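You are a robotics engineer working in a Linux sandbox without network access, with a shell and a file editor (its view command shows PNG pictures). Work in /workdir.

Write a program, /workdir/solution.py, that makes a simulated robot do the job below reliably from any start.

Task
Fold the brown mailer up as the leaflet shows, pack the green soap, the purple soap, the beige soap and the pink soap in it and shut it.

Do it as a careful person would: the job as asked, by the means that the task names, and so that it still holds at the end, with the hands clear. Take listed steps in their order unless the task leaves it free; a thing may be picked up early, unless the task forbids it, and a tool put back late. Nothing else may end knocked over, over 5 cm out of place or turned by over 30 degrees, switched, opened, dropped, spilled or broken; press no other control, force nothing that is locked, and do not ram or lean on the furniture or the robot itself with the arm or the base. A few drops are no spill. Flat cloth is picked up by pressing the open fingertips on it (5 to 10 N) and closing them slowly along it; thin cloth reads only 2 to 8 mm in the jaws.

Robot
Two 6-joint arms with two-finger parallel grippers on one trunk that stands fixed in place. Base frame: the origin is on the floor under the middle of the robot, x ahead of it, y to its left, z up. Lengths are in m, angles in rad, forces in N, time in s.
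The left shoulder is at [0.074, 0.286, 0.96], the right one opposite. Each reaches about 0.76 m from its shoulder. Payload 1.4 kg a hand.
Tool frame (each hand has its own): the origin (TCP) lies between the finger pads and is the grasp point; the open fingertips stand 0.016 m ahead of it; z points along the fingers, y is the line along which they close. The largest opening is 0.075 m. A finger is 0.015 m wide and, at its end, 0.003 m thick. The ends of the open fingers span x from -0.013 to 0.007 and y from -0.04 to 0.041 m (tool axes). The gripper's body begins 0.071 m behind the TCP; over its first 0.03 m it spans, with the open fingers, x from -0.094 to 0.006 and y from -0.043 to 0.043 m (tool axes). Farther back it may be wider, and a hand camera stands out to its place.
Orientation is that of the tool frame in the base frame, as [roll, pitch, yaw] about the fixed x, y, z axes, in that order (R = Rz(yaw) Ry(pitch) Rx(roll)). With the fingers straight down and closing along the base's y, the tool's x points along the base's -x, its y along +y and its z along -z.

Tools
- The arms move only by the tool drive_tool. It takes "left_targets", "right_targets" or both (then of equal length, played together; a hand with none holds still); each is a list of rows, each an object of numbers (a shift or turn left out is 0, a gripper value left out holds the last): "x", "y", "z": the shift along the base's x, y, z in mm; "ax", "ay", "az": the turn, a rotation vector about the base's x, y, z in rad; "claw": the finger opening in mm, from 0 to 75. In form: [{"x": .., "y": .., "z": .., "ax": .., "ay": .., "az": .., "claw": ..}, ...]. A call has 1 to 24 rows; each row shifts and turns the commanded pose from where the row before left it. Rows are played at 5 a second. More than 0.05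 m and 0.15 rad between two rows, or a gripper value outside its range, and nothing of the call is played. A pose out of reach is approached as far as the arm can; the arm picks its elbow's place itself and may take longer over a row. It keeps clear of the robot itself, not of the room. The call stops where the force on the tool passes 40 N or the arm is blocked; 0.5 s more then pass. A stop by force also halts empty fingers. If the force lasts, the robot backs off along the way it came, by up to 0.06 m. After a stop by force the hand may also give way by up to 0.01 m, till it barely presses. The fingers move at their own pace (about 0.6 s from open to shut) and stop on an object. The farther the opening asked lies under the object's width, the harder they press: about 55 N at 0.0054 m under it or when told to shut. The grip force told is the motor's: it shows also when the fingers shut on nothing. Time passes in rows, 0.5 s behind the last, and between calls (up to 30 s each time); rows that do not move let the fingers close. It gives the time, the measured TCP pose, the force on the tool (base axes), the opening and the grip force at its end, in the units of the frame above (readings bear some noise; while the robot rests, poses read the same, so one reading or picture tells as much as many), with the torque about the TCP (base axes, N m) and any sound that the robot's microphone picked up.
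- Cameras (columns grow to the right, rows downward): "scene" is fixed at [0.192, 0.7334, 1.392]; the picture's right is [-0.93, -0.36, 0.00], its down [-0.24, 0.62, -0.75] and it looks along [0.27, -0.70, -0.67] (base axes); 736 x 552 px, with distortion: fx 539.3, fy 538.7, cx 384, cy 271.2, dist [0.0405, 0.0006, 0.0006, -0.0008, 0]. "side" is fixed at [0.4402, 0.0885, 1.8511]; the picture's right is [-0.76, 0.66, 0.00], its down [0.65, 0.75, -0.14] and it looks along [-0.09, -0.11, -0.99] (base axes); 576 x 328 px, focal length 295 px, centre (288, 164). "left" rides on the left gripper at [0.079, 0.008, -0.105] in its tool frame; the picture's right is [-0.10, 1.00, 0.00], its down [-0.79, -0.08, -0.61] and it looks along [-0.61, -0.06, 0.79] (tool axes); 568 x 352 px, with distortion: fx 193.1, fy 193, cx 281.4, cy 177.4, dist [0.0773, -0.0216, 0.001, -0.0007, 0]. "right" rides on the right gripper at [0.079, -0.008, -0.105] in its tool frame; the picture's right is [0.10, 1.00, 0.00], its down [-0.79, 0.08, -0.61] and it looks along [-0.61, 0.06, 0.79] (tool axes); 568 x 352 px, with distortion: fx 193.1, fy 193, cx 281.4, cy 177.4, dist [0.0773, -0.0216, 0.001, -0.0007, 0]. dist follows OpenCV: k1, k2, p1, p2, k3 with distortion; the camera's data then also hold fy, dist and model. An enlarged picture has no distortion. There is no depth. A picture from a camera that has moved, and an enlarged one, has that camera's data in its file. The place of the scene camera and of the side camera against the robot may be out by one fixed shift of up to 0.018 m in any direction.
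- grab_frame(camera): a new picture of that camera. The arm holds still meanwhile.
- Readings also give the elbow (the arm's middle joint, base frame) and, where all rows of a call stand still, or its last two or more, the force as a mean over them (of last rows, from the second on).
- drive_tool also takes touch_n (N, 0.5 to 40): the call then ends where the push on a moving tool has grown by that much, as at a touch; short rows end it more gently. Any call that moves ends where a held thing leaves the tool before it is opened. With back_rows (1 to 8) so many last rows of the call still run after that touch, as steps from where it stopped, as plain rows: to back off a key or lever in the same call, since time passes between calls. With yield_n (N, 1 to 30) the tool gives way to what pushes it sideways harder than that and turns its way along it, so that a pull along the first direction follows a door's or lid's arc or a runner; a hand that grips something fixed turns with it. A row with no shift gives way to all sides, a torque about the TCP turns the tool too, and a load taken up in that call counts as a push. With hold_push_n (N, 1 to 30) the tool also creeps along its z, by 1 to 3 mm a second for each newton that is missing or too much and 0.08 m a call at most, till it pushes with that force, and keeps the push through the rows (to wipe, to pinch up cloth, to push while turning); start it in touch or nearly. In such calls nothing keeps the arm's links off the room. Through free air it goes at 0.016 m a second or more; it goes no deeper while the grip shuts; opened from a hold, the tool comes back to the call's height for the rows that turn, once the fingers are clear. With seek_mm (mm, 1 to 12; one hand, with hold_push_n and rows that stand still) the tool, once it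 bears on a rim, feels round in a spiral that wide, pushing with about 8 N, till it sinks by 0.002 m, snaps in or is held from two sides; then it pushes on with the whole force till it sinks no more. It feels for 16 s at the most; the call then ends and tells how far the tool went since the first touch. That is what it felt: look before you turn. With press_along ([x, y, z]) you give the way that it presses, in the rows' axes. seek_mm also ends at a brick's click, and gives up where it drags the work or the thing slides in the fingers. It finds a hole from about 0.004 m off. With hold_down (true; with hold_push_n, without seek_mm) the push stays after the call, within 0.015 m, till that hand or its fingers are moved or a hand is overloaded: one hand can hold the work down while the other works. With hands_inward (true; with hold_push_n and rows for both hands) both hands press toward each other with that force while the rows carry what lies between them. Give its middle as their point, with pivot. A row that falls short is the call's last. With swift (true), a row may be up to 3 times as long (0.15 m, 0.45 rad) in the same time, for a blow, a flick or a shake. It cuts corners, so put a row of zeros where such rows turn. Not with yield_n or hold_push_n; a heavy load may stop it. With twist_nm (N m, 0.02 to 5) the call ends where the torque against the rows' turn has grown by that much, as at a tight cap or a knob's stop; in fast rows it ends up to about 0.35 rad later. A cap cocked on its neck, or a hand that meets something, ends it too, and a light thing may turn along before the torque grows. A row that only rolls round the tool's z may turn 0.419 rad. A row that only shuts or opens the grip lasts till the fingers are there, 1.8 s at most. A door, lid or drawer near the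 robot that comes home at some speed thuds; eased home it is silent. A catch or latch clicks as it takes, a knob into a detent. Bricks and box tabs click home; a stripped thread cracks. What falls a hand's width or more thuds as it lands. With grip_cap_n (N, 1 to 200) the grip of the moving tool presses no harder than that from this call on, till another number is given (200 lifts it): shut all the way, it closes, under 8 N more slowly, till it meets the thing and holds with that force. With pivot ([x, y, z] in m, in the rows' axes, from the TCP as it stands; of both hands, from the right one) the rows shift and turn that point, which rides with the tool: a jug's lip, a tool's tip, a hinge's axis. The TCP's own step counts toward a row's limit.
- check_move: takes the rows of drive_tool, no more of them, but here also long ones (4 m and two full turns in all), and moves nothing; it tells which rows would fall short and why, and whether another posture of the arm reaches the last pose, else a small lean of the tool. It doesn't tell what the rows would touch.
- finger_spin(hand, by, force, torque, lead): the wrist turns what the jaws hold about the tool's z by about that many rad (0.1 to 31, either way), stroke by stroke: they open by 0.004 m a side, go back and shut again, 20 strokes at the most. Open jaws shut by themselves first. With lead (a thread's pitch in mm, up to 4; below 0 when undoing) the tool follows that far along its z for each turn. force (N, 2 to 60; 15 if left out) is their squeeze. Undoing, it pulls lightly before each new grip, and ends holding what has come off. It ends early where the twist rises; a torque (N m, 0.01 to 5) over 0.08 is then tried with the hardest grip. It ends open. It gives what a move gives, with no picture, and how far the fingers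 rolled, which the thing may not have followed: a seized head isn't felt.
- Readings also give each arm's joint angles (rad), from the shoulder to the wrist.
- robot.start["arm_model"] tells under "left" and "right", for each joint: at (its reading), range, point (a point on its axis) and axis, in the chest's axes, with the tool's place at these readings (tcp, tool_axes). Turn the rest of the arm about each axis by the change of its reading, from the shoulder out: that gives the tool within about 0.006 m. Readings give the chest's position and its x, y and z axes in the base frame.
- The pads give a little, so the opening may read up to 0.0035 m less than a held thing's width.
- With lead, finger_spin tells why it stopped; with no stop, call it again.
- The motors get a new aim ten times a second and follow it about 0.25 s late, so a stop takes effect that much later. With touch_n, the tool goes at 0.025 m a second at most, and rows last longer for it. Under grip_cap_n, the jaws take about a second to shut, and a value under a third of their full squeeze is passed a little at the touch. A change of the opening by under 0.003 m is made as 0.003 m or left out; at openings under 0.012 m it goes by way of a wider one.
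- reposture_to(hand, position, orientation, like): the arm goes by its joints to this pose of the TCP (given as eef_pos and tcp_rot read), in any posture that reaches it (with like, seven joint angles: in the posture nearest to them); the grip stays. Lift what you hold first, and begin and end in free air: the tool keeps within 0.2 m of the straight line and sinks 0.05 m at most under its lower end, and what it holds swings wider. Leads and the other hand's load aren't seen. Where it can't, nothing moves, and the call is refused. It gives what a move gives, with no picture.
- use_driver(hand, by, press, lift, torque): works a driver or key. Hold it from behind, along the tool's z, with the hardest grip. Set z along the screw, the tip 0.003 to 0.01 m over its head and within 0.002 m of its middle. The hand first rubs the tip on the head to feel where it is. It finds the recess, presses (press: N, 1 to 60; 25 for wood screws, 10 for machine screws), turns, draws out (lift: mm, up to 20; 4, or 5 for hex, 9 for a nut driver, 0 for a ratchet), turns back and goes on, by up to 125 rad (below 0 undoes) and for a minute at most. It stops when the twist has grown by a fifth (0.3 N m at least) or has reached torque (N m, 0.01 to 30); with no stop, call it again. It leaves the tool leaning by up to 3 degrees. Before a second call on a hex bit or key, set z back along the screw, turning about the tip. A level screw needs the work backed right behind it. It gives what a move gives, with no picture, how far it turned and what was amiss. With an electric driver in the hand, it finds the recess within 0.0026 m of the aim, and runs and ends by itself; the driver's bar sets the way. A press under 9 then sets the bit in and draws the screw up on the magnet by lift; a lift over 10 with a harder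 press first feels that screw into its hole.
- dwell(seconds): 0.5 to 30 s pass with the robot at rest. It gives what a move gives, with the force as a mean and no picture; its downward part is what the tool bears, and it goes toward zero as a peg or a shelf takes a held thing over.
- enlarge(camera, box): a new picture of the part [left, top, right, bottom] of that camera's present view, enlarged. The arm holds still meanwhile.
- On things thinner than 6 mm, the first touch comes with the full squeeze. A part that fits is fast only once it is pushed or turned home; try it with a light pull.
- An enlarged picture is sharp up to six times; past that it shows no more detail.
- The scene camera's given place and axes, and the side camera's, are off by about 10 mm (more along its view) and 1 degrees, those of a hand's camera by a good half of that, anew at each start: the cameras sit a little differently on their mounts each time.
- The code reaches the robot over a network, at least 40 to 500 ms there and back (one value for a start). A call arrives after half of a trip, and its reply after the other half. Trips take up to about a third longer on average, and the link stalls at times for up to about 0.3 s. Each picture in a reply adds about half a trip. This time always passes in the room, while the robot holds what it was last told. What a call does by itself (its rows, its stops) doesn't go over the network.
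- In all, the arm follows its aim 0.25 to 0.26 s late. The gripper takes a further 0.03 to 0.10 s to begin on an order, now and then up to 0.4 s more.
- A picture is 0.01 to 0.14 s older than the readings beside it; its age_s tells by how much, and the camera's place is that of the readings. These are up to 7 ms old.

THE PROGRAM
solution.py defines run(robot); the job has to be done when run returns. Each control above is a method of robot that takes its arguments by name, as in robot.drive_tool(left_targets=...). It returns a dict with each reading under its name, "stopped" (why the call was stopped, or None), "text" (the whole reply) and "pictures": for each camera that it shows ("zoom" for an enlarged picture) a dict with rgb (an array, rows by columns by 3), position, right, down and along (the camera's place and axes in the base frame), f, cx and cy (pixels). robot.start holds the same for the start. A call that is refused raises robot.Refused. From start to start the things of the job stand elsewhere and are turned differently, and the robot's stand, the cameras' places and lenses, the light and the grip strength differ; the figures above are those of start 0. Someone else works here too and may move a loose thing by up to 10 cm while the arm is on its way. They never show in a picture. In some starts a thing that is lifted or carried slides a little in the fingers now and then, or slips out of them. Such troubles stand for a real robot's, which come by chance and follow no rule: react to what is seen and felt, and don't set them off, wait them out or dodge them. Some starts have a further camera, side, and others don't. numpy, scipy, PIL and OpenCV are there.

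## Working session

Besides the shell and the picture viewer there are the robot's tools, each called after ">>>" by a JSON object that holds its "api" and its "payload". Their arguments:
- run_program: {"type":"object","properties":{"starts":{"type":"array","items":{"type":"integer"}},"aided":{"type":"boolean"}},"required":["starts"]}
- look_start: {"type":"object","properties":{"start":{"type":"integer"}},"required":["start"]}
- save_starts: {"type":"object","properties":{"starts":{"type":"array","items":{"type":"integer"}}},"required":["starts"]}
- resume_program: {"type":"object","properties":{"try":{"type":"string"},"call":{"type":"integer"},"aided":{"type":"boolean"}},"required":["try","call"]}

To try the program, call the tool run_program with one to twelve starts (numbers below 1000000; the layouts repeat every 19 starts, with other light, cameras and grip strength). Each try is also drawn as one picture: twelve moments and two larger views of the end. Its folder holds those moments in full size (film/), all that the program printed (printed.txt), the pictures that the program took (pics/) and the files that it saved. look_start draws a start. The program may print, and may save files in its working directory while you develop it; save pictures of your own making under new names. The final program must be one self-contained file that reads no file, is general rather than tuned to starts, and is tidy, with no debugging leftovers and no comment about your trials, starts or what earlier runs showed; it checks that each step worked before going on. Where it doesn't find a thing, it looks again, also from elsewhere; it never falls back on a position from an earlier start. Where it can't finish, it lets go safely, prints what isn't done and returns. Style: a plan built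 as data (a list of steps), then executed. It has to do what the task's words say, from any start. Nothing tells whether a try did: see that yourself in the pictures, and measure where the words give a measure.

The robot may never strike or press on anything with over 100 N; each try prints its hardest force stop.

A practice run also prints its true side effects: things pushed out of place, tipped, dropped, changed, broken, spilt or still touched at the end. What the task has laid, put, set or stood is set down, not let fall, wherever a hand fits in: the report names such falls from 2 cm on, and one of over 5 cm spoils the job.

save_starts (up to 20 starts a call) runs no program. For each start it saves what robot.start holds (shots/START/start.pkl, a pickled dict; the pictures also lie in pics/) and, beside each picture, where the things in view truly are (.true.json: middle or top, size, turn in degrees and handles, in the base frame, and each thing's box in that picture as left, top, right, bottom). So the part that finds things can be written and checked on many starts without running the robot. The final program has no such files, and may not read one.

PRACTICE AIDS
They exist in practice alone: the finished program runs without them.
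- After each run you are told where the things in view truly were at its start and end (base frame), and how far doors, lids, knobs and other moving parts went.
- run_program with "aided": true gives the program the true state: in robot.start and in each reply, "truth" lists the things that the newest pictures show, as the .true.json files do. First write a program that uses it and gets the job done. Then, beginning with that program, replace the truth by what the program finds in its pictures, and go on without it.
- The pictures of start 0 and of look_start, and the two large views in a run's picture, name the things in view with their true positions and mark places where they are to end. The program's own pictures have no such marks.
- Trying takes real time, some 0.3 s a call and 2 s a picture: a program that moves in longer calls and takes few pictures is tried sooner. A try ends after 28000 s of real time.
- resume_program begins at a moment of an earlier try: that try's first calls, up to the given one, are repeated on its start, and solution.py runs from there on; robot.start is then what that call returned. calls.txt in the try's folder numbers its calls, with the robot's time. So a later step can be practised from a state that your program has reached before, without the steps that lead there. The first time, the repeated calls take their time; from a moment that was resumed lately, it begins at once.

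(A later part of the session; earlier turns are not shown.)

```bash
cd /workdir; cat dev/skills.py
```

```text
# ---------------------------------------------------------------- folding

SET_SHARE, HELD_SHARE, SET_START = 0.57, 0.65, 10 * DEG
CREASE_STIFFNESS = BLANK.hinged * [1.0 if "wing" in name else 1.6 for name in BLANK.names]


def set_by(rest, angle, share=SET_SHARE):
    """Where creases come to rest once they have been bent to the angle; they keep more of it when held there."""
    return np.maximum(rest, share * (angle - SET_START))


def moments(rest, folds):
    return CREASE_STIFFNESS * (folds - set_by(rest, folds))


class Spot:
    """A place on a panel's rim (mm, in the flat drawing), to be pushed from behind at a depth from the rim."""

    def __init__(self, x, y, depth=11):
        self.point, self.depth = np.array([x, y, 0]) * MM, depth * MM
        nearest = np.argmin(norm(BLANK.points - self.point) + BLANK.at_root)
        self.panel, self.out = BLANK.owner[nearest], BLANK.normals[nearest]
        outward = BLANK.outward[self.panel]
        self.length = (self.point - BLANK.crease[self.panel]) @ outward
        self.root = frame(axes(EZ, np.cross(EZ, outward)), self.point - self.length * outward)

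    def rim(self, frames):
        """The spot's place, the way out of the panel there, and the way in which it is pushed."""
        T = frames[self.panel]
        return apply(T, self.point), T[:3, :3] @ self.out, T[:3, 2]

    def lever(self, frames, crease):
        """How the spot moves with a crease that carries it."""
        hinges, ways = BLANK.hinges(frames)
        edge, out, _ = self.rim(frames)
        return np.cross(ways[crease], edge - 0.7 * self.depth * out - hinges[crease])

    def touched(self, frames, turns):
        """Tool poses in which the shut fingers reach past the rim and touch the panel, how squarely they bear,
        and how much they do so with their side instead of their end."""
        edge, out, normal = self.rim(frames)
        along, ahead = np.cross(out, normal), turns[..., 2]
        flat = unit(ahead - (ahead @ along)[..., None] * along)
        on_face = (flat @ normal > 0)[..., None]
        side, depth = np.where(on_face, normal, np.cross(flat, along)), min(self.depth, max(11 * MM, (edge[2] - TABLE) / 2))
        pose = touching(turns, edge - normal * HALF_CARD + depth * np.where(on_face, -out, flat), side, depth)
        sunk = np.maximum(TABLE - apply(pose, TIP_MIDDLE)[..., 2] + finger_reach(turns, -EZ, depth), 0)
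        return shifted(pose, sunk[..., None] * EZ), side @ normal, finger_reach(turns, normal, 1) - finger_reach(turns, normal, 0)


class Grip:
    """Where the fingertips lie on a panel that is held by its faces (mm, in the flat drawing), and how they point."""

    def __init__(self, x, y, inward, lean):
        self.tips, self.inward, self.lean = np.array([x, y, 0]) * MM, unit([*inward, 0]), lean
        self.panel = BLANK.panel_at(self.tips)
        self.creases = np.nonzero(BLANK.carries[:, self.panel])[0]


RIMS = {"front wall": [Spot(x, -108.3, 19) for x in (25, -25, 56, -56)], "right back ear": [Spot(136, 77)], "left back ear": [Spot(-136, 77)]}
FRONT_GRIPS = [Grip(x, -85, (0, 1), 54) for x in (30, -30, 55, -55)]
EAR_GRIPS = {side: [Grip(s * x, y, (-s, -0.8), 33) for x, y in ((112, 85), (112, 89), (108, 90))] for side, s in SIDES.items()}
BOTH_EARS = EAR_GRIPS["left"] + EAR_GRIPS["right"]
BASE_PRESSES = [(0, 10), (-40, 10), (40, 10), (-40, 25), (40, 25)]
FLAP_GRIPS = [Grip(x, 238, (0, -1), 60) for x in (0, 40, -40)]
WING_GRIPS = [Grip(s * 97, y, (-s, 0), 60) for s in SIDES.values() for y in (165, 185)]
FRONT_EARS = [BLANK.index[f"{side} front ear"] for side in SIDES]
SIDE_PARTS = {side: [BLANK.index[f"{side} {name}"] for name in ("outer wall", "wall top", "inner wall", "front ear", "back ear")]
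              for side in SIDES}
ROLLED = np.array([89.5, 83.5, 96.2, 89.5, 89.5]) * DEG
LOWEST_RIM, LIFTED_RIM, LIFT, PRIED = 13 * MM, 25 * MM, 42 * MM, 14.6
SKID, SKID_WAY = np.array([-5, 0, 16]) * MM, unit([-0.92, 0, -1])
SKID_TURNS = np.array([rot(EZ * way) @ rot(EX * 47 * DEG) @ axes(-EZ, EY) for way in np.arange(-48, 49, 8) * DEG])

IRON_TURNS = np.array([rot(EZ * way) @ rot(EX * roll) @ axes(-EZ, -EX) for way in np.arange(-40, 41, 8) * DEG for roll in np.arange(-24, 25, 8) * DEG])

# The push outward and upward (N), then the x and z of the fingers' lower edge (mm), and the hand's lean outward (degrees).
IRON = np.array([(-1.5, 0, 86, 82, 44), (-1.5, -0.5, 65, 76, 44), (-1.5, -1.5, 54, 66, 44), (-1.5, -4, 54, 52, 44)])
IRON_PRESSES = np.array([(-3, -12), (-2, -20), (-1.5, -28)])
# The push outward and upward (N), then the inner finger's x and z and the opening (mm), and the hand's lean outward (degrees).
ROLL = np.array([(-1.5, 0, 90, 66, 48, 40), (-2.5, 0, 55, 69, 45, 40), (-2, -1, 56, 50, 36, 20), (-1, -2, 56, 34, 36, 0), (-1, -2, 60, 24, 31, 0),
                 (0, -3, 66, 9, 24, 0), (0, 0, 80, 18, 8, 0)])
# The lid's and the flap's angle (degrees), then the lower finger's y and z (mm); the opening (mm), and the push along y and z (N).
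TUCK = np.array([(0, 0, 35, 0, 0), (50, 90, 35, 1.5, -1), (52, 112, 35, 2.5, -1), (60, 112, 35, 2.5, -1), (70, 109, 35, 2.5, -1.5)])
SHUT = np.array([(-64, 52, 44, 1, -1.5), (-67, 36, 50, 0, -2), (-67, 18, 50, 0, -8)])


class Folder(Bench):
    """The jobs by which the hands work the card."""

    def angle(self, name):
        return self.tracker.folds[BLANK.index[name]] / DEG

    def folded(self, angles):
        """The present folds, with the base down and these creases at other angles (degrees)."""
        folds = np.r_[0, self.tracker.folds[1:]]
        for name, angle in angles.items():
            folds[BLANK.index[name]] = angle * DEG
        return folds

    def expect(self, folds, creases, slid=3 * MM):
        """These creases were worked, and should now stand as in folds."""
        self.tracker.doubt(slid, np.nonzero(self.tracker.folds > 10 * DEG)[0], DEG)
        self.tracker.doubt(0, creases)
        self.tracker.folds[:] = np.where(self.tracker.locked, self.tracker.folds, folds)

    def land(self, arm):
        """Bear lightly on what lies under the fingertips; gives how much higher it lies than was thought."""
        self.move(arm, arm.aim, -6 * EZ)
        return min(max(arm.miss()[2], -3 * MM), 4 * MM)

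    def pinching(self, spot, tilt):
        """One finger stands on the spot's rim, the other one behind its crease, and the hand leans back about that one."""
        rest, heel = self.tracker.folds[spot.panel], 67 * MM - spot.length
        foot, tilts = np.array([0, heel, HALF_CARD]), np.r_[-2, np.linspace(-2, tilt, 5)] * DEG
        across = np.arcsin(np.sin(rest) + heel / spot.length * np.sin(tilts))
        widths = heel * np.cos(tilts) + spot.length * np.cos(across) + np.where(np.arange(6), -MM, 7 * MM)

        def course(turns):
            poses = [about(foot + 2 * MM * EY, -EX, tilt) @ touching(turns, foot - EY * width / 2, -EZ) for tilt, width in zip(tilts, widths)]
            above = shifted(poses[0], EZ * (0.015 + spot.length * np.sin(rest)))
            return self.tracker.box() @ spot.root @ np.array([above, *poses]), tilt / 6 - 4 * turns[..., 2, 2] - 10
        scene = without(self.mailer_cloud()[BLANK.skin_owner != spot.panel], apply(self.tracker.box() @ spot.root, foot), 0.07)
        return Stroke(course, straddling(EY, -EZ, 35), [scene] * 7, [widths[0], *widths], (tilts + across)[-1], 20)

    def pinch(self, name):
        """Pry a flat panel up so far that a finger fits under it."""
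        def perform(work):
            self.arrive(work)
            arm, poses, widths = work.arm, work.poses(), work.stroke.openings
            self.move(arm, poses[1], pace=0.008)
            poses = shifted(poses, self.land(arm) * EZ)
            self.move(arm, poses[2], -9 * EZ, claws=widths[2] - 5 * MM, grip_cap_n=9)
            self.set_claw(arm, arm.claw)
            self.move(arm, poses[2], -20 * EZ)
            self.set_claw(arm, widths[2] - 14 * MM, grip_cap_n=6)
            self.move(arm, poses[2:], -20 * EZ)
            self.probe(arm, 'up')
            self.move(arm, poses[-2:1:-1], -7 * EZ, claws=widths[0])
            self.leave(arm, poses[0])
            self.expect(set_by(self.tracker.folds, self.folded({name: work.stroke.about / DEG})), [BLANK.index[name]], 5 * MM)
        if self.angle(name) < PRIED:
            return Job([self.pinching(spot, tilt) for spot in RIMS[name] for tilt in (34, 40)], perform, [BLANK.index[name]])

    def gripped(self, grip, states, turns):
        local = frame(turns, grip.tips - turns @ TIP)
        return [self.tracker.frames(folds)[grip.panel] @ local for folds in states]

    def gripping(self, grip, states, press, merit=0):
        """The stroke that takes a panel by its faces and follows it through these folds."""
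        def course(turns):
            poses = self.gripped(grip, states, turns)
            return [backed(poses[0], GRIP_LEAVE), *poses], merit + turns[..., 2] @ grip.inward
        scenes = [self.mailer_cloud(), *(self.mailer_cloud(folds)[BLANK.skin_owner != grip.panel] for folds in states)]
        openings = [GRIP_OPENING] * 2 + [4 * MM] * (len(states) - 1)
        turns = straddling(EZ, grip.inward, grip.lean, 3)
        return Stroke(course, turns, scenes, openings, (grip, states[-1]), press, len(states) * (len(states) > 1))

    def grip(self, grips, press=HOLDING_PUSH):
        """Hold the mailer down by a panel's faces."""
        states = [self.tracker.folds.copy()] + [self.folded({})] * bool(self.tracker.folds[BASE])

        def perform(work):
            self.grasp(work)
            self.move(work.arm, work.poses()[len(states)], -press * EZ)
            self.tracker.pin([BASE], 0)
        return Job([self.gripping(grip, states, press) for grip in grips], perform, grips[0].creases)

    def twist(self, grips, name, angles, press, keep=False):
        """Bend a crease to the greatest of the angles that can be had, by a grip on a panel that it carries."""
        def lead(work, start, end, presses):
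            poses = self.gripped(work.stroke.about[0], np.linspace(start, end, 2 * len(presses) + 1), work.turn)
            for k, press in enumerate(presses):
                self.strive(work.arm, poses[2 * k + 1:2 * k + 3], -press * EZ)
            return poses[-1]

        def perform(work):
            self.grasp(work)
            (grip, bent), before = work.stroke.about, self.folded({})
            bent = self.folded({name: bent[BLANK.index[name]] / DEG})
            left = bent if keep else set_by(before, bent)
            self.expect(left, grip.creases, 5 * MM)
            self.strive(work.arm, lead(work, before, bent, press * np.array([0.5, 0.8, 1, 1, 1])), -press * EZ)
            self.probe(work.arm, 'twisted')
            if not keep:
                self.call("dwell", seconds=6)
                lead(work, bent, left, press * np.array([0.8, 0.6, 0.3]))
        strokes = [self.gripping(grip, np.linspace(self.folded({}), self.folded({name: angle}), 3), press, (angle - max(angles)) / 12)
                   for angle in angles for grip in grips]
        return Job(strokes, perform, np.concatenate([grip.creases for grip in grips]))

    def pressing(self, x, y, press):
        """The stroke that stands the open fingertips on the flat card, to both sides of the place x, y (mm)."""
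        place = np.array([x * MM, y * MM, HALF_CARD])

        def course(turns):
            pose = self.tracker.box() @ touching(turns, place, -EZ)
            feet = np.abs(place) + np.abs(turns[..., 1]) * WATCH_OPENING / 2
            return [shifted(backed(pose, 0.012), 0.012 * EZ), pose], np.where((feet[..., 0] < 0.08) & (feet[..., 1] < 0.1), -turns[..., 2, 2], -9)
        turns = np.vstack([straddling(rot(EZ * way) @ EX, -EZ, 45, 15) for way in np.arange(0, 180, 15) * DEG])
        cloud = self.mailer_cloud()
        return Stroke(course, turns, [cloud[cloud[:, 2] > TABLE + 4 * MM]] * 2, [WATCH_OPENING] * 2, None, press)

    def press(self, places, press=HOLDING_PUSH):
        """Hold the flat card down with the fingertips."""
        def perform(work):
            self.arrive(work)
            self.move(work.arm, work.poses()[1], pace=0.008)
            self.move(work.arm, shifted(work.arm.aim, self.land(work.arm) * EZ), -press * EZ)
        return Job([self.pressing(x, y, press) for x, y in places], perform)

    def pushing(self, spot, states, merit=0):
        """The stroke that pushes a panel at the spot through these folds."""
        low = spot.rim(self.tracker.frames())[0][2] < TABLE + 0.02

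        def course(turns):
            turns = self.tracker.box()[:3, :3] @ turns
            poses, square, sidelong = zip(*(spot.touched(self.tracker.frames(folds), turns) for folds in states))
            _, out, normal = spot.rim(self.tracker.frames(states[0]))
            back = 0.025 * unit(out * [1, 1, 0]) + 0.02 * EZ if low else -0.014 * normal - (0.008 + spot.depth / 2) * turns[..., 2]
            return [shifted(poses[0], back), *poses], merit + 2 - 3 * np.mean(sidelong, 0) - 9 * (np.min(square, 0) < 0.6)
        scenes = [without(self.mailer_cloud(folds), spot.rim(self.tracker.frames(folds))[0], spot.depth + 0.009) for folds in states]
        return Stroke(course, TURNS, scenes[:1] + scenes, [0] * (len(scenes) + 1), spot)

    def push(self, work, crease, states, rest):
        """Lead the pushing hand through these folds; tells whether it stayed on the panel."""
        spot = work.stroke.about
        for folds in states:
            frames = self.tracker.frames(folds)
            lever, normal = spot.lever(frames, crease), spot.rim(frames)[2]
            pose = spot.touched(frames, self.tracker.box()[:3, :3] @ work.turn)[0]
            if self.strive(work.arm, pose, normal * moments(rest, folds)[crease] / max(lever @ normal, 0.02), MOST_LEAD) @ normal > 15 * MM:
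                return False
        return True

    def set_against(self, work):
        """Bring the pushing fingers up to their spot, or under it while the holding hand lifts the mailer."""
        arm, holder, spot = work.arm, self.other(work.arm), work.stroke.about
        edge, out, normal = spot.rim(self.tracker.frames())
        if edge[2] > TABLE + 0.02:
            return self.move(arm, shifted(work.poses()[1], -4 * MM * normal), pace=0.008, settle=3, within=1.5 * MM)
        held, push, lying = holder.aim, holder.force, edge[2] < TABLE + LOWEST_RIM
        try:
            if lying:
                self.move(holder, [held, shifted(held, LIFT * EZ)], settle=1)
            self.move(arm, shifted(work.poses()[1], 0.018 * unit(out * [1, 1, 0]) + 4 * MM * EZ), pace=0.008, settle=2)
            self.move(arm, work.poses()[1], pace=0.008, settle=1)
        finally:
            if lying:
                self.move(holder, [held, held], [0 * EZ, push])

    def bend(self, name, spots, angle, hold):
        """Push the named crease to the angle, at one of the spots, and let it spring back against the hand."""
        crease, before, frames = BLANK.index[name], self.tracker.folds.copy(), self.tracker.frames()
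        height = spots[0].rim(frames)[0][2] - TABLE
        start = self.folded({name: (before[crease] + (height < LOWEST_RIM) * (LIFTED_RIM - height) / norm(spots[0].lever(frames, crease))) / DEG})
        keys = np.linspace(start, self.folded({name: angle}), 2 + int((angle - start[crease] / DEG) / 30))

        def perform(work):
            self.arrive(work)
            self.set_against(work)
            self.probe(work.arm, f'set miss{work.arm.miss() / MM}')
            arm, spot, rest = work.arm, work.stroke.about, set_by(before, keys[-1], HELD_SHARE)
            steps = 2 + int((keys[-1] - start)[crease] * norm(spot.lever(frames, crease)) / (6 * MM + 0.06 * spot.length))
            self.expect(rest, [crease])
            if self.push(work, crease, np.linspace(start, keys[-1], steps)[[*range(1, steps), -1]], before):
                self.probe(arm, f'bent holder{self.other(arm).gave() / MM}')
                self.call("dwell", seconds=8)
                self.push(work, crease, np.linspace(keys[-1], rest, 5)[1:], rest)
                self.leave(arm, self.pushing(spot, [rest]).course(work.turn)[0][0])
        return Job([self.pushing(spot, keys, -0.2 * k) for k, spot in enumerate(spots)], perform, [crease, *FRONT_EARS * (crease == FRONT)], hold)

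    def side_job(self, side, stroking, perform):
        """Work on a side wall, while the other hand keeps the back wall up or the mailer down."""
        def begin(work):
            if not stands:
                self.make_out([work.arm])
            self.arrive(work)
            perform(work, self.tracker.box()[:3, 0] * SIDES[side])
        stands = self.angle("back wall") > 80
        hold = self.grip(FRONT_GRIPS) if stands else self.twist(EAR_GRIPS[OTHER[side]], "back wall", [90], 10, keep=True)
        cloud = self.mailer_cloud(self.folded({"back wall": 90}))
        scenes = cloud, cloud[~np.isin(BLANK.skin_owner, SIDE_PARTS[side])]
        return Job([stroking(side, y * MM, *scenes) for y in (-8, 7, 22)], begin, SIDE_PARTS[side] + [FRONT, BACK], hold)

    def ironing(self, side, y, first, later):
        """The stroke that pushes a side wall up and over, and bears down on its top with the sloping side of the shut fingers."""
        slopes = np.linspace(self.tracker.folds[SIDE_PARTS[side][0]], 80 * DEG, 3)
        rise = np.column_stack([(0, -0.5, -1), np.zeros(3), 96 + 92 * np.cos(slopes), 92 * np.sin(slopes) - 6, (25, 35, 44)])
        path = np.vstack([rise[0] + (0, 0, 32, 12, 0), rise[0] + (0, 0, 16, 0, 0), rise[1:], IRON])

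        def course(turns):
            merit, turns = 40 * y - np.abs(turns[..., 1, 2]) - np.abs(turns[..., 0, 1]), rot(EZ * np.pi * (side == "left")) @ turns
            leant = [turns @ rot(EY * lean * DEG) for lean in path[:, 4]]
            return [self.tracker.box() @ frame(R, (SIDES[side] * x, y, z) - R @ SKID) for R, (x, z) in zip(leant, path[:, 2:4] * MM)], merit
        return Stroke(course, IRON_TURNS, [first] + [later] * (len(path) - 1), [0] * len(path), path[:, :2], -IRON_PRESSES[-1, 1])

    def iron(self, side):
        """Crease the narrow top of a side wall; otherwise the bend may all go to the crease next to it, and the tabs don't reach down."""
        def perform(work, outward):
            arm, poses, ironed = work.arm, work.poses(), self.folded({})
            ironed[SIDE_PARTS[side][:3]] = np.array([90, 100, 30]) * DEG
            self.expect(set_by(before, ironed, HELD_SHARE), SIDE_PARTS[side])
            for pose, push in zip(poses[1:], work.stroke.about[1:] @ [outward, EZ]):
                self.strive(arm, pose, push, 12 * MM)
                self.probe(arm, f'iron {self.other(arm).gave() / MM}')
            for press in IRON_PRESSES @ [outward, EZ]:
                self.play(arm, arm.orders([shifted(poses[-1], self.other(arm).gave())], [press]), 0)
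                self.probe(arm, f'press {press}')
            self.call("dwell", seconds=15)
            self.probe(arm, 'ironed')
            self.move(arm, arm.pose(), -2 * (outward + EZ))
            self.leave(arm, [shifted(arm.aim, 0.03 * outward + 0.012 * EZ), shifted(poses[1], 0.03 * EZ)])
        before = self.folded({})
        return self.side_job(side, self.ironing, perform)

    def rolling(self, side, y, first, later):
        """The stroke that pushes a side wall up with one finger, rolls its inner wall over with the other, and squeezes the two together."""
        outer = self.tracker.folds[SIDE_PARTS[side][0]]
        start = np.array([0, 0, 95 + 52 * np.cos(outer), 20 + 52 * np.sin(outer), 50, 40])
        path = np.vstack([start + (0, 0, 7, 25, 0, 0), start, ROLL])

        def course(turns):
            fingers = path[:, 2:4] @ [SIDES[side] * EX, EZ] * MM + y * EY
            return [self.tracker.box() @ about(finger, SIDES[side] * EY, lean * DEG) @ touching(turns, finger + SIDES[side] * EX * opening * MM / 2, -EZ)
                    for finger, (opening, lean) in zip(fingers, path[:, 4:])], 16 * y - turns[..., 2, 2]
        return Stroke(course, straddling(EX, -EZ, 45), [first] + [later] * (len(path) - 1), list(path[:, 4] * MM), path[:, :2])

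    def roll(self, side):
        """Roll a side wall in over its ears."""
        def perform(work, outward):
            arm, poses, openings, rolled = work.arm, work.poses(), work.stroke.openings, self.folded({})
            rolled[SIDE_PARTS[side]] = ROLLED
            sprung = set_by(before, rolled, HELD_SHARE)
            self.expect(sprung, SIDE_PARTS[side])
            self.heard.clear()
            for pose, push, opening in list(zip(poses, work.stroke.about @ [outward, EZ], openings))[1:-1]:
                self.strive(arm, pose, push, 12 * MM, claws=opening, grip_cap_n=CARD_GRIP)
                self.probe(arm, f'roll {self.other(arm).gave() / MM}')
            squeezed = shifted(poses[-1], self.other(arm).gave())
            self.move(arm, squeezed, pace=0.008, claws=openings[-1])
            self.set_claw(arm, 3 * MM)
            self.probe(arm, 'squeezed')
            self.squeezed = side if 5 * MM < arm.opening < 10 * MM else None
            self.move(arm, squeezed, 3 * outward - 2 * EZ)
            self.set_claw(arm, 16 * MM)
            self.probe(arm, 'eased')
            self.move(arm, shifted(squeezed, 4 * MM * outward - 8 * MM * EZ), 4 * (outward - EZ))
            self.probe(arm, 'dragged')
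            self.move(arm, shifted(squeezed, -2 * MM * outward), claws=0.024)
            self.leave(arm, backed(arm.aim, 0.06))
            self.clicks[side] += self.heard.count("click")
            self.tracker.rivals = [sprung]
            self.expect(rolled, SIDE_PARTS[side])
        before = self.folded({})
        return self.side_job(side, self.rolling, perform)

    def seat(self, side):
        """Bear down on a wall that has been squeezed and stays up, till its tabs are home."""
        def course(turns):
            pose = self.tracker.box() @ touching(turns, np.array([SIDES[side] * 82, 0, 56]) * MM, -EZ)
            return [shifted(pose, 0.02 * EZ), pose], -turns[..., 2, 2] - 3 * np.abs(turns[..., 0, 2])

        def perform(work):
            self.arrive(work)
            self.heard.clear()
            self.move(work.arm, work.poses()[1], pace=0.006, settle=2)
            for press in (10, 18, 26):
                if self.clicks[side] + self.heard.count("click") < 2:
                    self.move(work.arm, work.arm.aim, -press * EZ)
                    self.probe(work.arm, f'seat {press}')
            self.leave(work.arm, work.poses()[::-1])
            self.clicks[side] += self.heard.count("click")
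            self.squeezed = None
        if self.squeezed == side and self.angle(f"{side} outer wall") > 80:
            turns = np.vstack([rot(EX * lean * DEG) @ straddling(EY, -EZ, 8, 8) for lean in range(-45, 46, 9)])
            scenes = [self.mailer_cloud(), self.mailer_cloud()[~np.isin(BLANK.skin_owner, SIDE_PARTS[side])]]
            return Job([Stroke(course, turns, scenes, [0, 0], press=20)], perform, SIDE_PARTS[side])

    def skidding(self, spot, states, beyond):
        """The stroke that bears down on the spot with the sloping side of the shut fingers, which reach beyond it."""
        above = self.mailer_cloud()[:, 2].max() - spot.rim(self.tracker.frames(states[0]))[0][2] + 0.015

        def course(turns):
            merit, turns = 3 * turns[..., 1, 2], self.tracker.box()[:3, :3] @ turns
            poses = [frame(turns, spot.rim(self.tracker.frames(folds))[0] - turns @ (SKID + beyond * SKID_WAY)) for folds in states]
            return [shifted(poses[0], above * EZ), *poses], merit
        scenes = [self.mailer_cloud(folds)[~BLANK.carries[LID, BLANK.skin_owner]] for folds in states]
        return Stroke(course, SKID_TURNS, [self.mailer_cloud(), *scenes], [0] * (len(states) + 1), press=10)

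    def skid(self, name, spot, angle, beyond, presses, setting):
        """Fold the named crease by bearing down on the spot, so that the table takes the push."""
        keys = np.linspace(self.tracker.folds, self.folded({name: angle}), len(presses))

        def perform(work):
            self.arrive(work)
            arm, poses, rest = work.arm, work.poses(), set_by(keys[0], keys[-1])
            self.move(arm, shifted(poses[1], 3 * MM * EZ), pace=0.008, settle=2, within=1.5 * MM)
            self.move(arm, poses[1:], np.outer(presses, -EZ), pace=0.008, settle=2, within=2 * MM)
            self.call("dwell", seconds=setting)
            self.probe(arm, f'set miss{arm.miss() / MM}')
            back = self.skidding(spot, np.linspace(rest, keys[-1], 3), beyond).course(work.turn)[0]
            self.leave(arm, [back[2], back[1], shifted(back[1], 0.03 * EZ)])
            self.expect(rest, [LID, FLAP], 5 * MM)
        return Job([self.skidding(spot, keys, beyond)], perform, [LID, FLAP])

    def back_up(self):
        """Stand the fingertips against the back wall, just under the lid's hinge."""
        def perform(work):
            self.arrive(work)
            self.move(work.arm, work.poses()[1], pace=0.006, settle=1)
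        return Job([self.pushing(Spot(0, 108.3, 10), [self.tracker.folds])], perform)

    def tuck(self, _):
        """The lower of the parted fingers pushes the flap in behind the front wall, the upper one takes the lid down."""
        inward, across = unit([0, 1, -1]), unit([0, 1, 1])
        keys = [np.maximum(self.tracker.folds, self.folded({"lid": lid, "tuck flap": flap})) for lid, flap in TUCK[:, :2]]
        tips = [apply(BLANK.frames(np.eye(4), folds)[FLAP], (0, 0.249, -HALF_CARD)) for folds in keys]
        tips = [tips[0] - 0.02 * inward, *tips, *(SHUT[:, :2] * MM @ [EY, EZ])]
        rows = np.vstack([TUCK[:1], TUCK, SHUT])
        openings = rows[:, 2] * MM

        def course(turns):
            poses = [self.tracker.box() @ touching(turns, tip + across * opening / 2, inward) for tip, opening in zip(tips, openings)]
            return poses, 2 * turns[..., 2] @ inward

        def perform(work):
            self.arrive(work)
            arm, holder = work.arm, self.other(work.arm)
            for pose, push, opening in list(zip(work.poses(), rows[:, 3:] @ self.tracker.box()[:3, 1:3].T, openings))[1:]:
                self.move(arm, shifted(pose, holder.gave()), push, pace=0.008, claws=opening)
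                arm.aim = shifted(pose, holder.gave())
                self.settle(arm, 2 * (push[2] > -5), 2 * MM)
                self.probe(arm, f'miss{arm.miss() / MM} holder{holder.gave() / MM}')
            self.call("dwell", seconds=5)
            self.leave(arm, [arm.aim, shifted(arm.aim, 0.06 * EZ)])
            self.expect(self.folded({"lid": 90, "tuck flap": 89}), [LID, FLAP], 5 * MM)
        stroke = Stroke(course, straddling(across, inward, 35), [self.mailer_cloud()] + [NOTHING] * (len(tips) - 1), list(openings))
        return Job([stroke], perform, [LID, FLAP], self.back_up())

    def front_wall(self, name):
        if self.angle(name) >= PRIED:
            return self.bend(name, RIMS[name], 146, self.press(BASE_PRESSES, 16))

    def back_ear(self, name):
        if self.angle(name) >= PRIED:
            return self.bend(name, RIMS[name], 143, self.press([(x, y) for x in (0, -40 * SIDES[name.split()[0]]) for y in (80, 40)]))

    def back_wall(self, name):
        """With one hand the wall is bent so far that the lid won't outweigh the base."""
        return self.twist(BOTH_EARS, name, (83, 92) if self.angle(name) > 12 else (74, 83, 92), 7)

    def held_back_wall(self, name):
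        """While the other hand holds the base down, the wall can be bent in two goes."""
        def perform(work):
            first.perform(work)
            self.release(work.arm)
            again = self.twist(BOTH_EARS, name, (74, 83, 92), 5)
            if self.angle(name) < 38 and (work := self.best(work.arm, again.strokes, self.body(self.other(work.arm)))):
                again.perform(work)
        first = self.twist(BOTH_EARS, name, [angle for angle in (50, 62, 74, 83, 92) if angle > min(self.angle(name), 42) + 45], 5)
        return first._replace(perform=perform, hold=self.grip(FRONT_GRIPS))

    def front_ear(self, name):
        return self.bend(name, [Spot(SIDES[name.split()[0]] * 124, -98)], 139, self.grip(FRONT_GRIPS))

    def outer_wall(self, name):
        return self.bend(name, [Spot(SIDES[name.split()[0]] * 195.3, y, 54) for y in (-45, -10)], 88, self.grip(FRONT_GRIPS))

    def wing(self, name):
        return self.bend(name, [Spot(SIDES[name.split()[0]] * 120.7, y, 14) for y in (172, 180)], 142, self.grip(FLAP_GRIPS))

    def flap(self, name):
        return self.bend(name, [Spot(x, 264.6) for x in (0, 45, -45)], 112, self.grip(WING_GRIPS, 3))

    def lid(self, name):
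        return self.skid(name, Spot(0, 217.6), 80, 30 * MM, (10, 5, 2, 2, 2), 15)

    def rolled(self, side):
        """Whether the side wall was heard to lock and is seen to stand; from then on it is taken as rigid."""
        if self.clicks[side] >= 2 and self.angle(f"{side} outer wall") > 80:
            rigid = [BASE, FRONT, BACK, *SIDE_PARTS[side]]
            self.tracker.pin(rigid, np.r_[0, 89.5 * DEG, 90 * DEG, ROLLED])
            self.tracker.locked[rigid] = True
        return self.tracker.locked[SIDE_PARTS[side][0]]
```

```bash
cd /workdir; cat dev/place.py dev/bench.py
```

```text
# ---------------------------------------------------------------- where the work is done

OVERVIEWS = [((0.31, 0.2, 1.0), 5), ((0.36, 0.14, 1.03), 20), ((0.3, 0.33, 1.01), 8), ((0.4, 0.25, 1.0), 12)]
STRIDE = np.array([0.02, 0.02, 10 * DEG])
STRIDES = np.argwhere(np.ones((21, 35, 25))) - (10, 17, 12)
SLIDING_ROOM, FETCHING, TABLE_FRICTION = 18 * MM, 2.5, 0.35


class Worker(Folder):
    """Finds the things, and takes the mailer to where the hands can do each job."""

    def overview(self, place, tilt):
        for arm in self.arms.values():
            goal = frame(rot(-EY * tilt * DEG) @ axes(-EZ, -EX), np.multiply(place, [1, SIDE_OF[arm.hand], 1]))
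            self.move(arm, goal, pace=0.03, claws=WATCH_OPENING)
        return [self.sight(arm) for arm in self.arms.values()]

    def calibrate(self):
        """Find where each hand's camera sits, from how it sees the fingers."""
        self.restart()
        for arm in self.arms.values():
            for x, y, z in ((0.4, 0.24, 0.93), (0.34, 0.3, 0.9), (0.35, 0.15, 0.92)):
                self.move(arm, frame(axes(-EZ, -EX), (x, y * SIDE_OF[arm.hand], z)), pace=0.03)
                shots = []
                for opening in (0.075, 0.05, 0.025):
                    self.set_claw(arm, opening)
                    shots.append((self.shoot(arm), arm.opening))
                arm.mount, share = find_mount(MOUNTS[arm.hand], shots)
                if share > 0.6:
                    break
            else:
                raise Trouble(f"the {arm.hand} camera doesn't show its fingers")

    def explore(self):
        """Find the blank, the table's edge in front of it, the leaflet and the tray."""
        self.calibrate()
        for place, tilt in OVERVIEWS:
            near = self.overview(place, tilt)
            (_, *self.tracker.place[:]), k = max((find_blank(sight), k) for k, sight in enumerate(near))
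            if self.tracker.update([near[k]]):
                self.tracker.update([self.sight(self.watch_mailer(near[1 - k].arm, VIEWPOINTS[0]))])
                far = self.overview((0.47, 0.2, 0.98), 28)
                self.tray, self.edge = find_tray(near + far), self.mailer_cloud()[:, 0].min()
                if self.tray.any():
                    self.fixed = np.vstack([find_leaflet(far, self.edge), rim_of(self.tray) + 8 * MM * EZ])
                    return
        raise Trouble("the blank or the tray is nowhere to be seen")

    def room_at(self, places):
        """How far the mailer would be from other things, the trunk and the table's edge at these places."""
        motions = frame(rot(places[:, 2:] * EZ), places * [1, 1, 0] + (TABLE + MM) * EZ).astype(np.float32)
        rim = apply(inv(self.tracker.box()), self.mailer_cloud()[:len(BLANK.points):4])
        gaps = cKDTree(self.things).query(MAP[:, :, None] + np.outer(np.arange(9) * 0.02, EZ), distance_upper_bound=0.1)[0]
        gaps[..., 0] = np.minimum(gaps[..., 0], MAP_CELL * (ndimage.distance_transform_edt(~self.tray) - ndimage.distance_transform_edt(self.tray)))
        room = apply(motions, BLANK.outline[0])[..., 0].min(1) - self.edge + SLIDING_ROOM
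        for points in apply(motions, rim).swapaxes(0, 1):
            cells = np.clip(np.round((points - MAP[0, 0]) / (MAP_CELL, MAP_CELL, 0.02)), 0, np.array(gaps.shape) - 1).astype(int)
            room = np.minimum.reduce([room, gaps[tuple(cells.T)], trunk_gap(points)])
        return room

    def handles(self):
        """The grips by which the mailer can be carried."""
        if self.angle("front wall") > 60:
            return FRONT_GRIPS
        return [grip for side in SIDES for grip in EAR_GRIPS[side] if self.angle(f"{side} back ear") > 60]

    def sites(self, station):
        """Ways along which the mailer can be slid, to ever less handy places; the empty way leaves it where it is."""
        cells = STRIDES if self.handles() else STRIDES[STRIDES[:, 2] == 0]
        room, strides = self.room_at(self.tracker.place + cells * STRIDE), norm(cells)
        cells = cells[room >= np.minimum(room[strides == 0] + MM * (strides - 2), SLIDING_ROOM)]
        places, here, tree = self.tracker.place + cells * STRIDE, norm(cells).argmin(), cKDTree(cells)
        far, came = dijkstra(tree.sparse_distance_matrix(tree, 1.8, output_type="coo_matrix"), indices=here, return_predecessors=True)
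        cost = 0.2 * far + FETCHING * (far > 0) + (0 if station is None else norm((places - station) / STRIDE))
        for _ in range(40):
            way = [cost.argmin()]
            if cost[way[0]] == np.inf:
                return
            cost[(norm(cells - cells[way[0]]) < 1.9) & ((far > 0) | (way[0] == here))] = np.inf
            while way[0] != here:
                way.insert(0, came[way[0]])
            yield places[way[1:]]

    def site_for(self, jobs, station):
        """The way to the handiest place at which one of the jobs can be done, and how it is done there."""
        here = self.tracker.place.copy()
        for places in self.sites(station):
            self.tracker.place[:] = [here, *places][-1]
            way = next(filter(None, map(self.plan, filter(None, (make() for make in jobs)))), None)
            self.tracker.place[:] = here
            if way:
                return places, way
        raise OutOfReach("the hands can't get at it")

    def carrying(self, hold, places):
        """A hold on the mailer that goes on to take it through these places."""
        motions = [on_table(*place) @ inv(self.tracker.box()) for place in places]

        def course(turns):
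            poses, merit = hold.course(turns)
            return [*poses, *(motion @ poses[-1] for motion in motions)], merit
        return hold._replace(course=course, scenes=hold.scenes + [NOTHING] * len(places), openings=hold.openings + hold.openings[-1:] * len(places))

    def carry(self, places):
        """Slide the mailer along the places, as far as one hand can take it."""
        def perform(work):
            hold.perform(work)
            arm, motions = work.arm, np.array([on_table(*place) for place in places[:count]]) @ inv(self.tracker.box())
            poses = np.array([arm.aim, *(motions @ arm.aim)])
            drags = TABLE_FRICTION * work.stroke.press * unit(np.diff(apply(poses, TIP), axis=0))
            self.move(arm, poses, arm.force + np.vstack([drags[:1], drags]), settle=3, within=4 * MM)
            self.probe(arm, f'carried miss{arm.miss() / MM}')
            self.tracker.place[:] = places[count - 1] + arm.miss() * [1, 1, 0]
            self.expect(self.tracker.folds, [], 6 * MM)
        for hold in filter(None, (self.handles() and self.grip(self.handles(), 3), self.press(BASE_PRESSES[:3], 9))):
            for count in range(len(places), 0, -1):
                if way := self.plan(Job([self.carrying(stroke, places[:count]) for stroke in hold.strokes], perform, hold.bends)):
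                    return self.do(way)
        raise OutOfReach("no hand can move the mailer")

    def work(self, station, *jobs):
        """Do the first of the jobs that can be done, near the station; the mailer is slid there first."""
        for carried in range(7):
            places, way = self.site_for(jobs, station if carried < 4 else None)
            if not len(places):
                return self.do(way)
            self.carry(places)
            self.survey()
        raise Trouble("the mailer doesn't come to where it is wanted")

    def fold(self, station, *jobs):
        """Do one of the jobs and see what came of it; a mailer that has tipped onto its lid is righted instead."""
        self.work(station, *([lambda: self.held_back_wall("back wall")] if self.tracker.folds[BASE] else jobs))
        self.survey()


# ---------------------------------------------------------------- choosing hands and postures

TURNS = np.array([rot(EZ * way) @ rot(EY * tilt) @ rot(EZ * roll) @ axes(-EZ, -EX)
                  for tilt in np.arange(0, 73, 12) * DEG
                  for way in np.arange(0, 360 if tilt else 1, 22.5) * DEG
                  for roll in np.arange(0, 360, 22.5) * DEG])
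SIDE_OF = {"left": 1, "right": -1}
PARKED = {hand: frame(axes([0.25, 0.1 * side, -1], -EX), (0.34, 0.47 * side, 0.96)) for hand, side in SIDE_OF.items()}
LINE_OF_SIGHT, WATCH_OPENING = unit([-0.34, 0, 1]), 70 * MM
VIEWPOINTS = np.array([(0.25, 0.55, -0.8), (0.5, 0.4, -0.75), (0, 0.75, -0.65)])
TRUNK_ROOM = 27 * MM
TIP_MIDDLE = np.array([0.5, 0, 16]) * MM
GRIP_LEAVE, GRIP_OPENING, CARD_GRIP, HOLDING_PUSH = 42 * MM, 16 * MM, 200, 12


def finger_corners(depth):
    """Corners of the shut fingers, at their end and depth behind it, from the middle of their end."""
    return np.array([[x, side * (1.65 * MM + 0.176 * d), -d] for d in (0, depth)
                     for x in (5.5 * MM, -5.5 * MM - 0.92 * d) for side in (1, -1)])


def finger_reach(turns, way, depth):
    """How far the last stretch of the shut fingers reaches along the way, beyond the middle of their end."""
    return (np.swapaxes(turns @ finger_corners(depth).T, -1, -2) * way[..., None, :]).sum(-1).max(-1)


def touching(turns, point, way, depth=0):
    """Tool poses whose shut fingers end at the point and reach just as far along the way as it lies."""
    return frame(turns, point - turns @ TIP_MIDDLE - way * finger_reach(turns, way, depth)[..., None])


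def straddling(across, inward, most, step=5):
    """Turns of a hand that closes along across, with its fingers within an angle of inward."""
    return np.array([rot(across * lean) @ axes(inward, np.cross(across, inward) * flip)
                     for lean in np.arange(-most, most + 1, step) * DEG for flip in (1, -1)])


def backed(poses, distance):
    return shifted(poses, -distance * poses[..., :3, 2])


def without(cloud, points, radius=0.02):
    return cloud[cKDTree(np.reshape(points, (-1, 3))).query(cloud)[0] > radius]


class Stroke(NamedTuple):
    """A motion of one hand that can be made with the hand turned in many ways."""

    course: Callable    # turns -> the key poses, from the one that it waits in, and how well each turn suits
    turns: np.ndarray
    scenes: list        # for each key pose, the points of the mailer that are to be kept clear of
    openings: list
    about: object = None
    press: float = 0    # how hard the hand bears down
    alone: int = 0      # how many key poses are passed before the other hand comes
    takes: object = NOTHING     # the middle of the loose thing that it picks up


class Job(NamedTuple):
    """Something to be done by the best of several strokes, while the other hand may have a job that holds the mailer."""

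    strokes: list
    perform: Callable   # takes the choice
    bends: tuple = ()   # the creases that it may change
    hold: object = None


class Choice(NamedTuple):
    score: float
    arm: Arm
    stroke: Stroke
    turn: np.ndarray

    def poses(self):
        return np.array(self.stroke.course(self.turn)[0])

    def cloud(self, first=0):
        arm, poses, openings = self.arm, self.poses()[first:], self.stroke.openings[first:]
        return arm_cloud(arm, np.array([*poses, arm.placed(arm.strained(arm.solve(poses[-1]), self.stroke.press))]), [*openings, openings[-1]])


class Way(NamedTuple):
    score: float
    job: Job
    work: Choice
    hold: Choice


class Bench(Driver):
    """Both arms at the table, with what is known of the things on it."""

    def __init__(self, robot):
        super().__init__(robot)
        self.tracker = Tracker(self.arms)
        self.fixed, self.tray, self.edge = NOTHING, None, None
        self.soaps, self.packed, self.clicks = dict.fromkeys(SOAP_TINTS), set(), dict.fromkeys(SIDES, 0)
        self.squeezed = None    # the side whose rolled wall was last felt between the fingers
        self.swung = set()      # the creases that may have changed since the last survey
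        self.tried = {hand: [] for hand in HANDS}   # the postures in which this step was tried

    @property
    def things(self):
        """Points on all that is on the table besides the mailer and what is in it."""
        loose = [apply(pose, SOAP_SKIN[::3]) for name, pose in self.soaps.items() if pose is not None and name not in self.packed]
        if self.tray is not None and all(pose is None for pose in self.soaps.values()):
            loose = [thinned(MAP[self.tray], 10 * MM) + 0.025 * EZ]
        return np.vstack([self.fixed, *loose])

    def sight(self, arm):
        return Sight(arm, self.shoot(arm), self.other(arm))

    def look(self, arm):
        """Check on the mailer with one camera, shortly before that hand touches it."""
        sight = self.sight(arm)
        before = apply(inv(self.tracker.box()) @ arm.pose(), TIP)
        self.tracker.update([sight])
        if self.tracker.share < 0.35 or norm(apply(inv(self.tracker.box()) @ arm.pose(), TIP) - before) > 0.02:
            raise Trouble("the mailer isn't where it was")
        return sight

    def watching(self, target, way, distance):
        """The stroke that holds the hand's camera where it sees the target along this way."""
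        cloud = self.mailer_cloud()

        def course(turns):
            rays = turns @ LINE_OF_SIGHT
            pose = frame(turns, target - distance * rays - turns @ MOUNTS["left"][:3, 3])
            room = cKDTree(cloud).query(apply(pose, TIP), distance_upper_bound=0.07)[0]
            return [pose] * 2, 12 * (rays @ way - 1) + 2 * (turns[..., 0] @ EZ) - 10 * distance + 2 - 9 * (room < 0.06)
        return Stroke(course, TURNS, [cloud] * 2, [WATCH_OPENING] * 2)

    def watch(self, arms, target, way, distance=0.28):
        """Of these arms, take the one that gets there best to where it sees the target; gives that arm."""
        strokes = [self.watching(target, unit(way), distance + more) for more in (0, 0.06)]
        choices = [self.best(arm, strokes, self.body(self.other(arm)) if self.other(arm).holds else NOTHING) for arm in arms if not arm.load]
        choice = max(filter(None, choices), key=lambda choice: choice.score, default=None)
        if choice and norm(choice.poses()[0][:3, 3] - choice.arm.aim[:3, 3]) > 0.02:
            self.travel(choice.arm, choice.poses()[0], WATCH_OPENING)
        return choice.arm if choice else arms[0]

    def watch_mailer(self, arm, way):
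        cloud = self.mailer_cloud()
        return self.watch([arm], (cloud.min(0) + cloud.max(0)) / 2, way * [1, -SIDE_OF[arm.hand], 1])

    def make_out(self, arms):
        """Look at the mailer with these hands' cameras, from other sides if it isn't made out."""
        for way, least in zip(VIEWPOINTS, (0.84, 0.8, 0.7)):
            for arm in sorted(arms, key=lambda arm: norm(arm.aim[:3, 3] - self.tracker.box()[:3, 3])):
                self.watch_mailer(arm, way)
            if self.tracker.update([self.sight(arm) for arm in arms], sorted(self.swung), least):
                return
            self.swung.update([BASE, *np.nonzero(self.tracker.folds > 10 * DEG)[0]])
            self.tracker.doubt(10 * MM, self.swung, 4 * DEG)
        raise Trouble("the mailer can't be made out")

    def survey(self):
        self.let_go()
        self.make_out(list(self.arms.values()))
        self.swung.clear()
        self.tracker.rivals = []

    def mailer_cloud(self, folds=None):
        return BLANK.cloud(self.tracker.frames(folds))

    def swept(self, stroke):
        """Where the mailer's panels go in a stroke."""
        return np.vstack([NOTHING, without(thinned(np.vstack(stroke.scenes), 4 * MM), self.mailer_cloud(), 8 * MM)])

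    def body(self, arm):
        return arm_cloud(arm, np.array([arm.pose(), arm.placed(arm.order)]), arm.opening)

    @staticmethod
    def roomy(arm, stroke, poses, qs, some, clouds, other):
        """Those of some turns in which the stroke stays clear, and how clear. The robot itself goes by where the hands are told to be."""
        room = np.full(len(some), 2.5)
        for k, (opening, cloud) in enumerate(zip(stroke.openings, clouds)):
            if len(some):
                order = arm.strained(qs[k, some], stroke.press * (k > 0))
                room = np.minimum(room, trunk_gap(apply(chain(arm.hand, order)[0], shape(opening).hull)).min(1) / TRUNK_ROOM)
                room = np.minimum(room, clearance(arm, poses[k, some], opening, cloud))
                if stroke.press and k == len(clouds) - 1:
                    room = np.minimum(room, clearance(arm, arm.placed(order), opening, other, floor=0))
                some, room = some[room >= 1], room[room >= 1]
        return some, room

    def best(self, arm, strokes, other=NOTHING):
        """The best way for this arm to make one of the strokes, clear of all things and the other arm's cloud."""
        found = None
        for stroke in strokes:
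            poses, merit = stroke.course(stroke.turns)
            poses = np.array(poses)
            qs = arm.solve(poses)
            free = leeway(qs).min(0)
            score = merit + 2.5 * np.minimum(free, 0.3) - 0.1 * norm(qs[0] - arm.q)
            for q in self.tried[arm.hand]:
                score -= 0.7 * np.exp(-norm(qs[1] - q) ** 2 / 0.1)
            ranked = [i for i in np.argsort(-score) if free[i] > 0.07 and merit[i] > -5]
            things = without(self.things, stroke.takes, 0.036)
            clouds = [np.vstack([scene, things, NOTHING if k < stroke.alone else other]) for k, scene in enumerate(stroke.scenes)]
            for k in range(0, len(ranked), 64):
                some = np.array(ranked[k:k + 64])
                if found and score[some[0]] + 1.5 < found.score:
                    break
                some, room = self.roomy(arm, stroke, poses, qs, some, clouds, other)
                for i, total in zip(some, score[some] + room - 1):
                    if not found or total > found.score:
                        found = Choice(total, arm, stroke, stroke.turns[i])
        return found

    def way_to(self, arm, goal, opening):
        return route(arm, goal, min(opening, arm.claw), np.vstack([self.mailer_cloud(), self.things]), self.body(self.other(arm)))

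    def travel(self, arm, goal, opening):
        """Take the hand to the goal through free air; the other hand makes way if it has to."""
        try:
            way = self.way_to(arm, goal, opening)
        except Trouble:
            if self.other(arm).holds:
                raise
            self.park(self.other(arm))
            way = self.way_to(arm, goal, opening)
        arm.claw, before = min(opening, arm.claw), arm.q
        self.move(arm, way + way[-1:], pace=0.03, claws=[arm.claw] * len(way) + [opening])
        arm.learn_lags(before)

    def park(self, arm):
        self.move(arm, self.way_to(arm, PARKED[arm.hand], arm.claw), pace=0.035)

    def clear_for(self, choice):
        """Take the other hand away, if it is idle and near the stroke."""
        other, busy = self.other(choice.arm), np.vstack([choice.cloud(), self.swept(choice.stroke)])
        if not other.holds and clearance(other, other.pose()[None], other.claw, busy, False)[0] < 0.03:
            self.park(other)

    def arrive(self, choice):
        """Bring the hand to where its stroke begins, by what its camera sees there."""
        arm = choice.arm
        self.travel(arm, choice.poses()[0], choice.stroke.openings[0])
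        self.look(arm)
        self.move(arm, choice.poses()[0], settle=1, within=2 * MM)
        arm.lead = np.zeros(3)

    def let_go(self):
        """Take the hands that are at work away from it, the holding one last."""
        for arm in sorted(self.arms.values(), key=lambda arm: arm.holds):
            if arm.lead is not None:
                self.release(arm)

    def release(self, arm):
        """Stop pushing, open the fingers if they hold card, and draw them back."""
        self.move(arm, arm.pose())
        if arm.opening > arm.claw + 0.5 * MM and not arm.load:
            self.set_claw(arm, arm.opening + GRIP_OPENING)
        self.leave(arm, backed(arm.aim, GRIP_LEAVE))

    def leave(self, arm, poses, **options):
        self.move(arm, poses, **options)
        arm.lead = arm.anchor = None
        self.tracker.doubt(2 * MM)

    def grasp(self, choice):
        """Close the hand on the card; the light mailer falls in with it."""
        arm = choice.arm
        self.arrive(choice)
        self.move(arm, choice.poses()[1], pace=0.008, settle=1)
        self.set_claw(arm, 0, grip_cap_n=CARD_GRIP)
        self.tracker.doubt(2 * MM)
        if not 0.6 * MM < arm.opening < 3.5 * MM:
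            raise Trouble("the fingers missed the card")

    def plan(self, job):
        """The best hand and posture for the job and for its hold, or None."""
        pairs, holds = [], job.hold.strokes if job.hold else []
        for arm in self.arms.values():
            for stroke in job.strokes:
                work = self.best(arm, [stroke])
                hold = work and holds and self.best(self.other(arm), holds, np.vstack([work.cloud(), self.swept(stroke)]))
                if work and holds and not hold:
                    fingers = shape(0).skin[shape(0).skin[:, 2] > -0.04]
                    hold = self.best(self.other(arm), holds, np.vstack([*apply(work.poses(), fingers), self.swept(stroke)]))
                    work = hold and self.best(arm, [stroke], hold.cloud(hold.stroke.alone))
                if work:
                    pairs.append(Way(work.score + (0.5 * hold.score if hold else 0), job, work, hold))
        return max(pairs, key=lambda way: way.score, default=None)

    def do(self, way):
        self.swung.update(way.job.bends)
        for choice in filter(None, (way.work, way.hold)):
            self.tried[choice.arm.hand].append(choice.arm.solve(choice.poses()[1]))
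        if way.hold:
            self.swung.update(way.job.hold.bends)
            self.clear_for(way.hold)
            way.job.hold.perform(way.hold)
            way.hold.arm.anchor = apply(way.hold.arm.reading, TIP)
        self.clear_for(way.work)
        way.job.perform(way.work)
```

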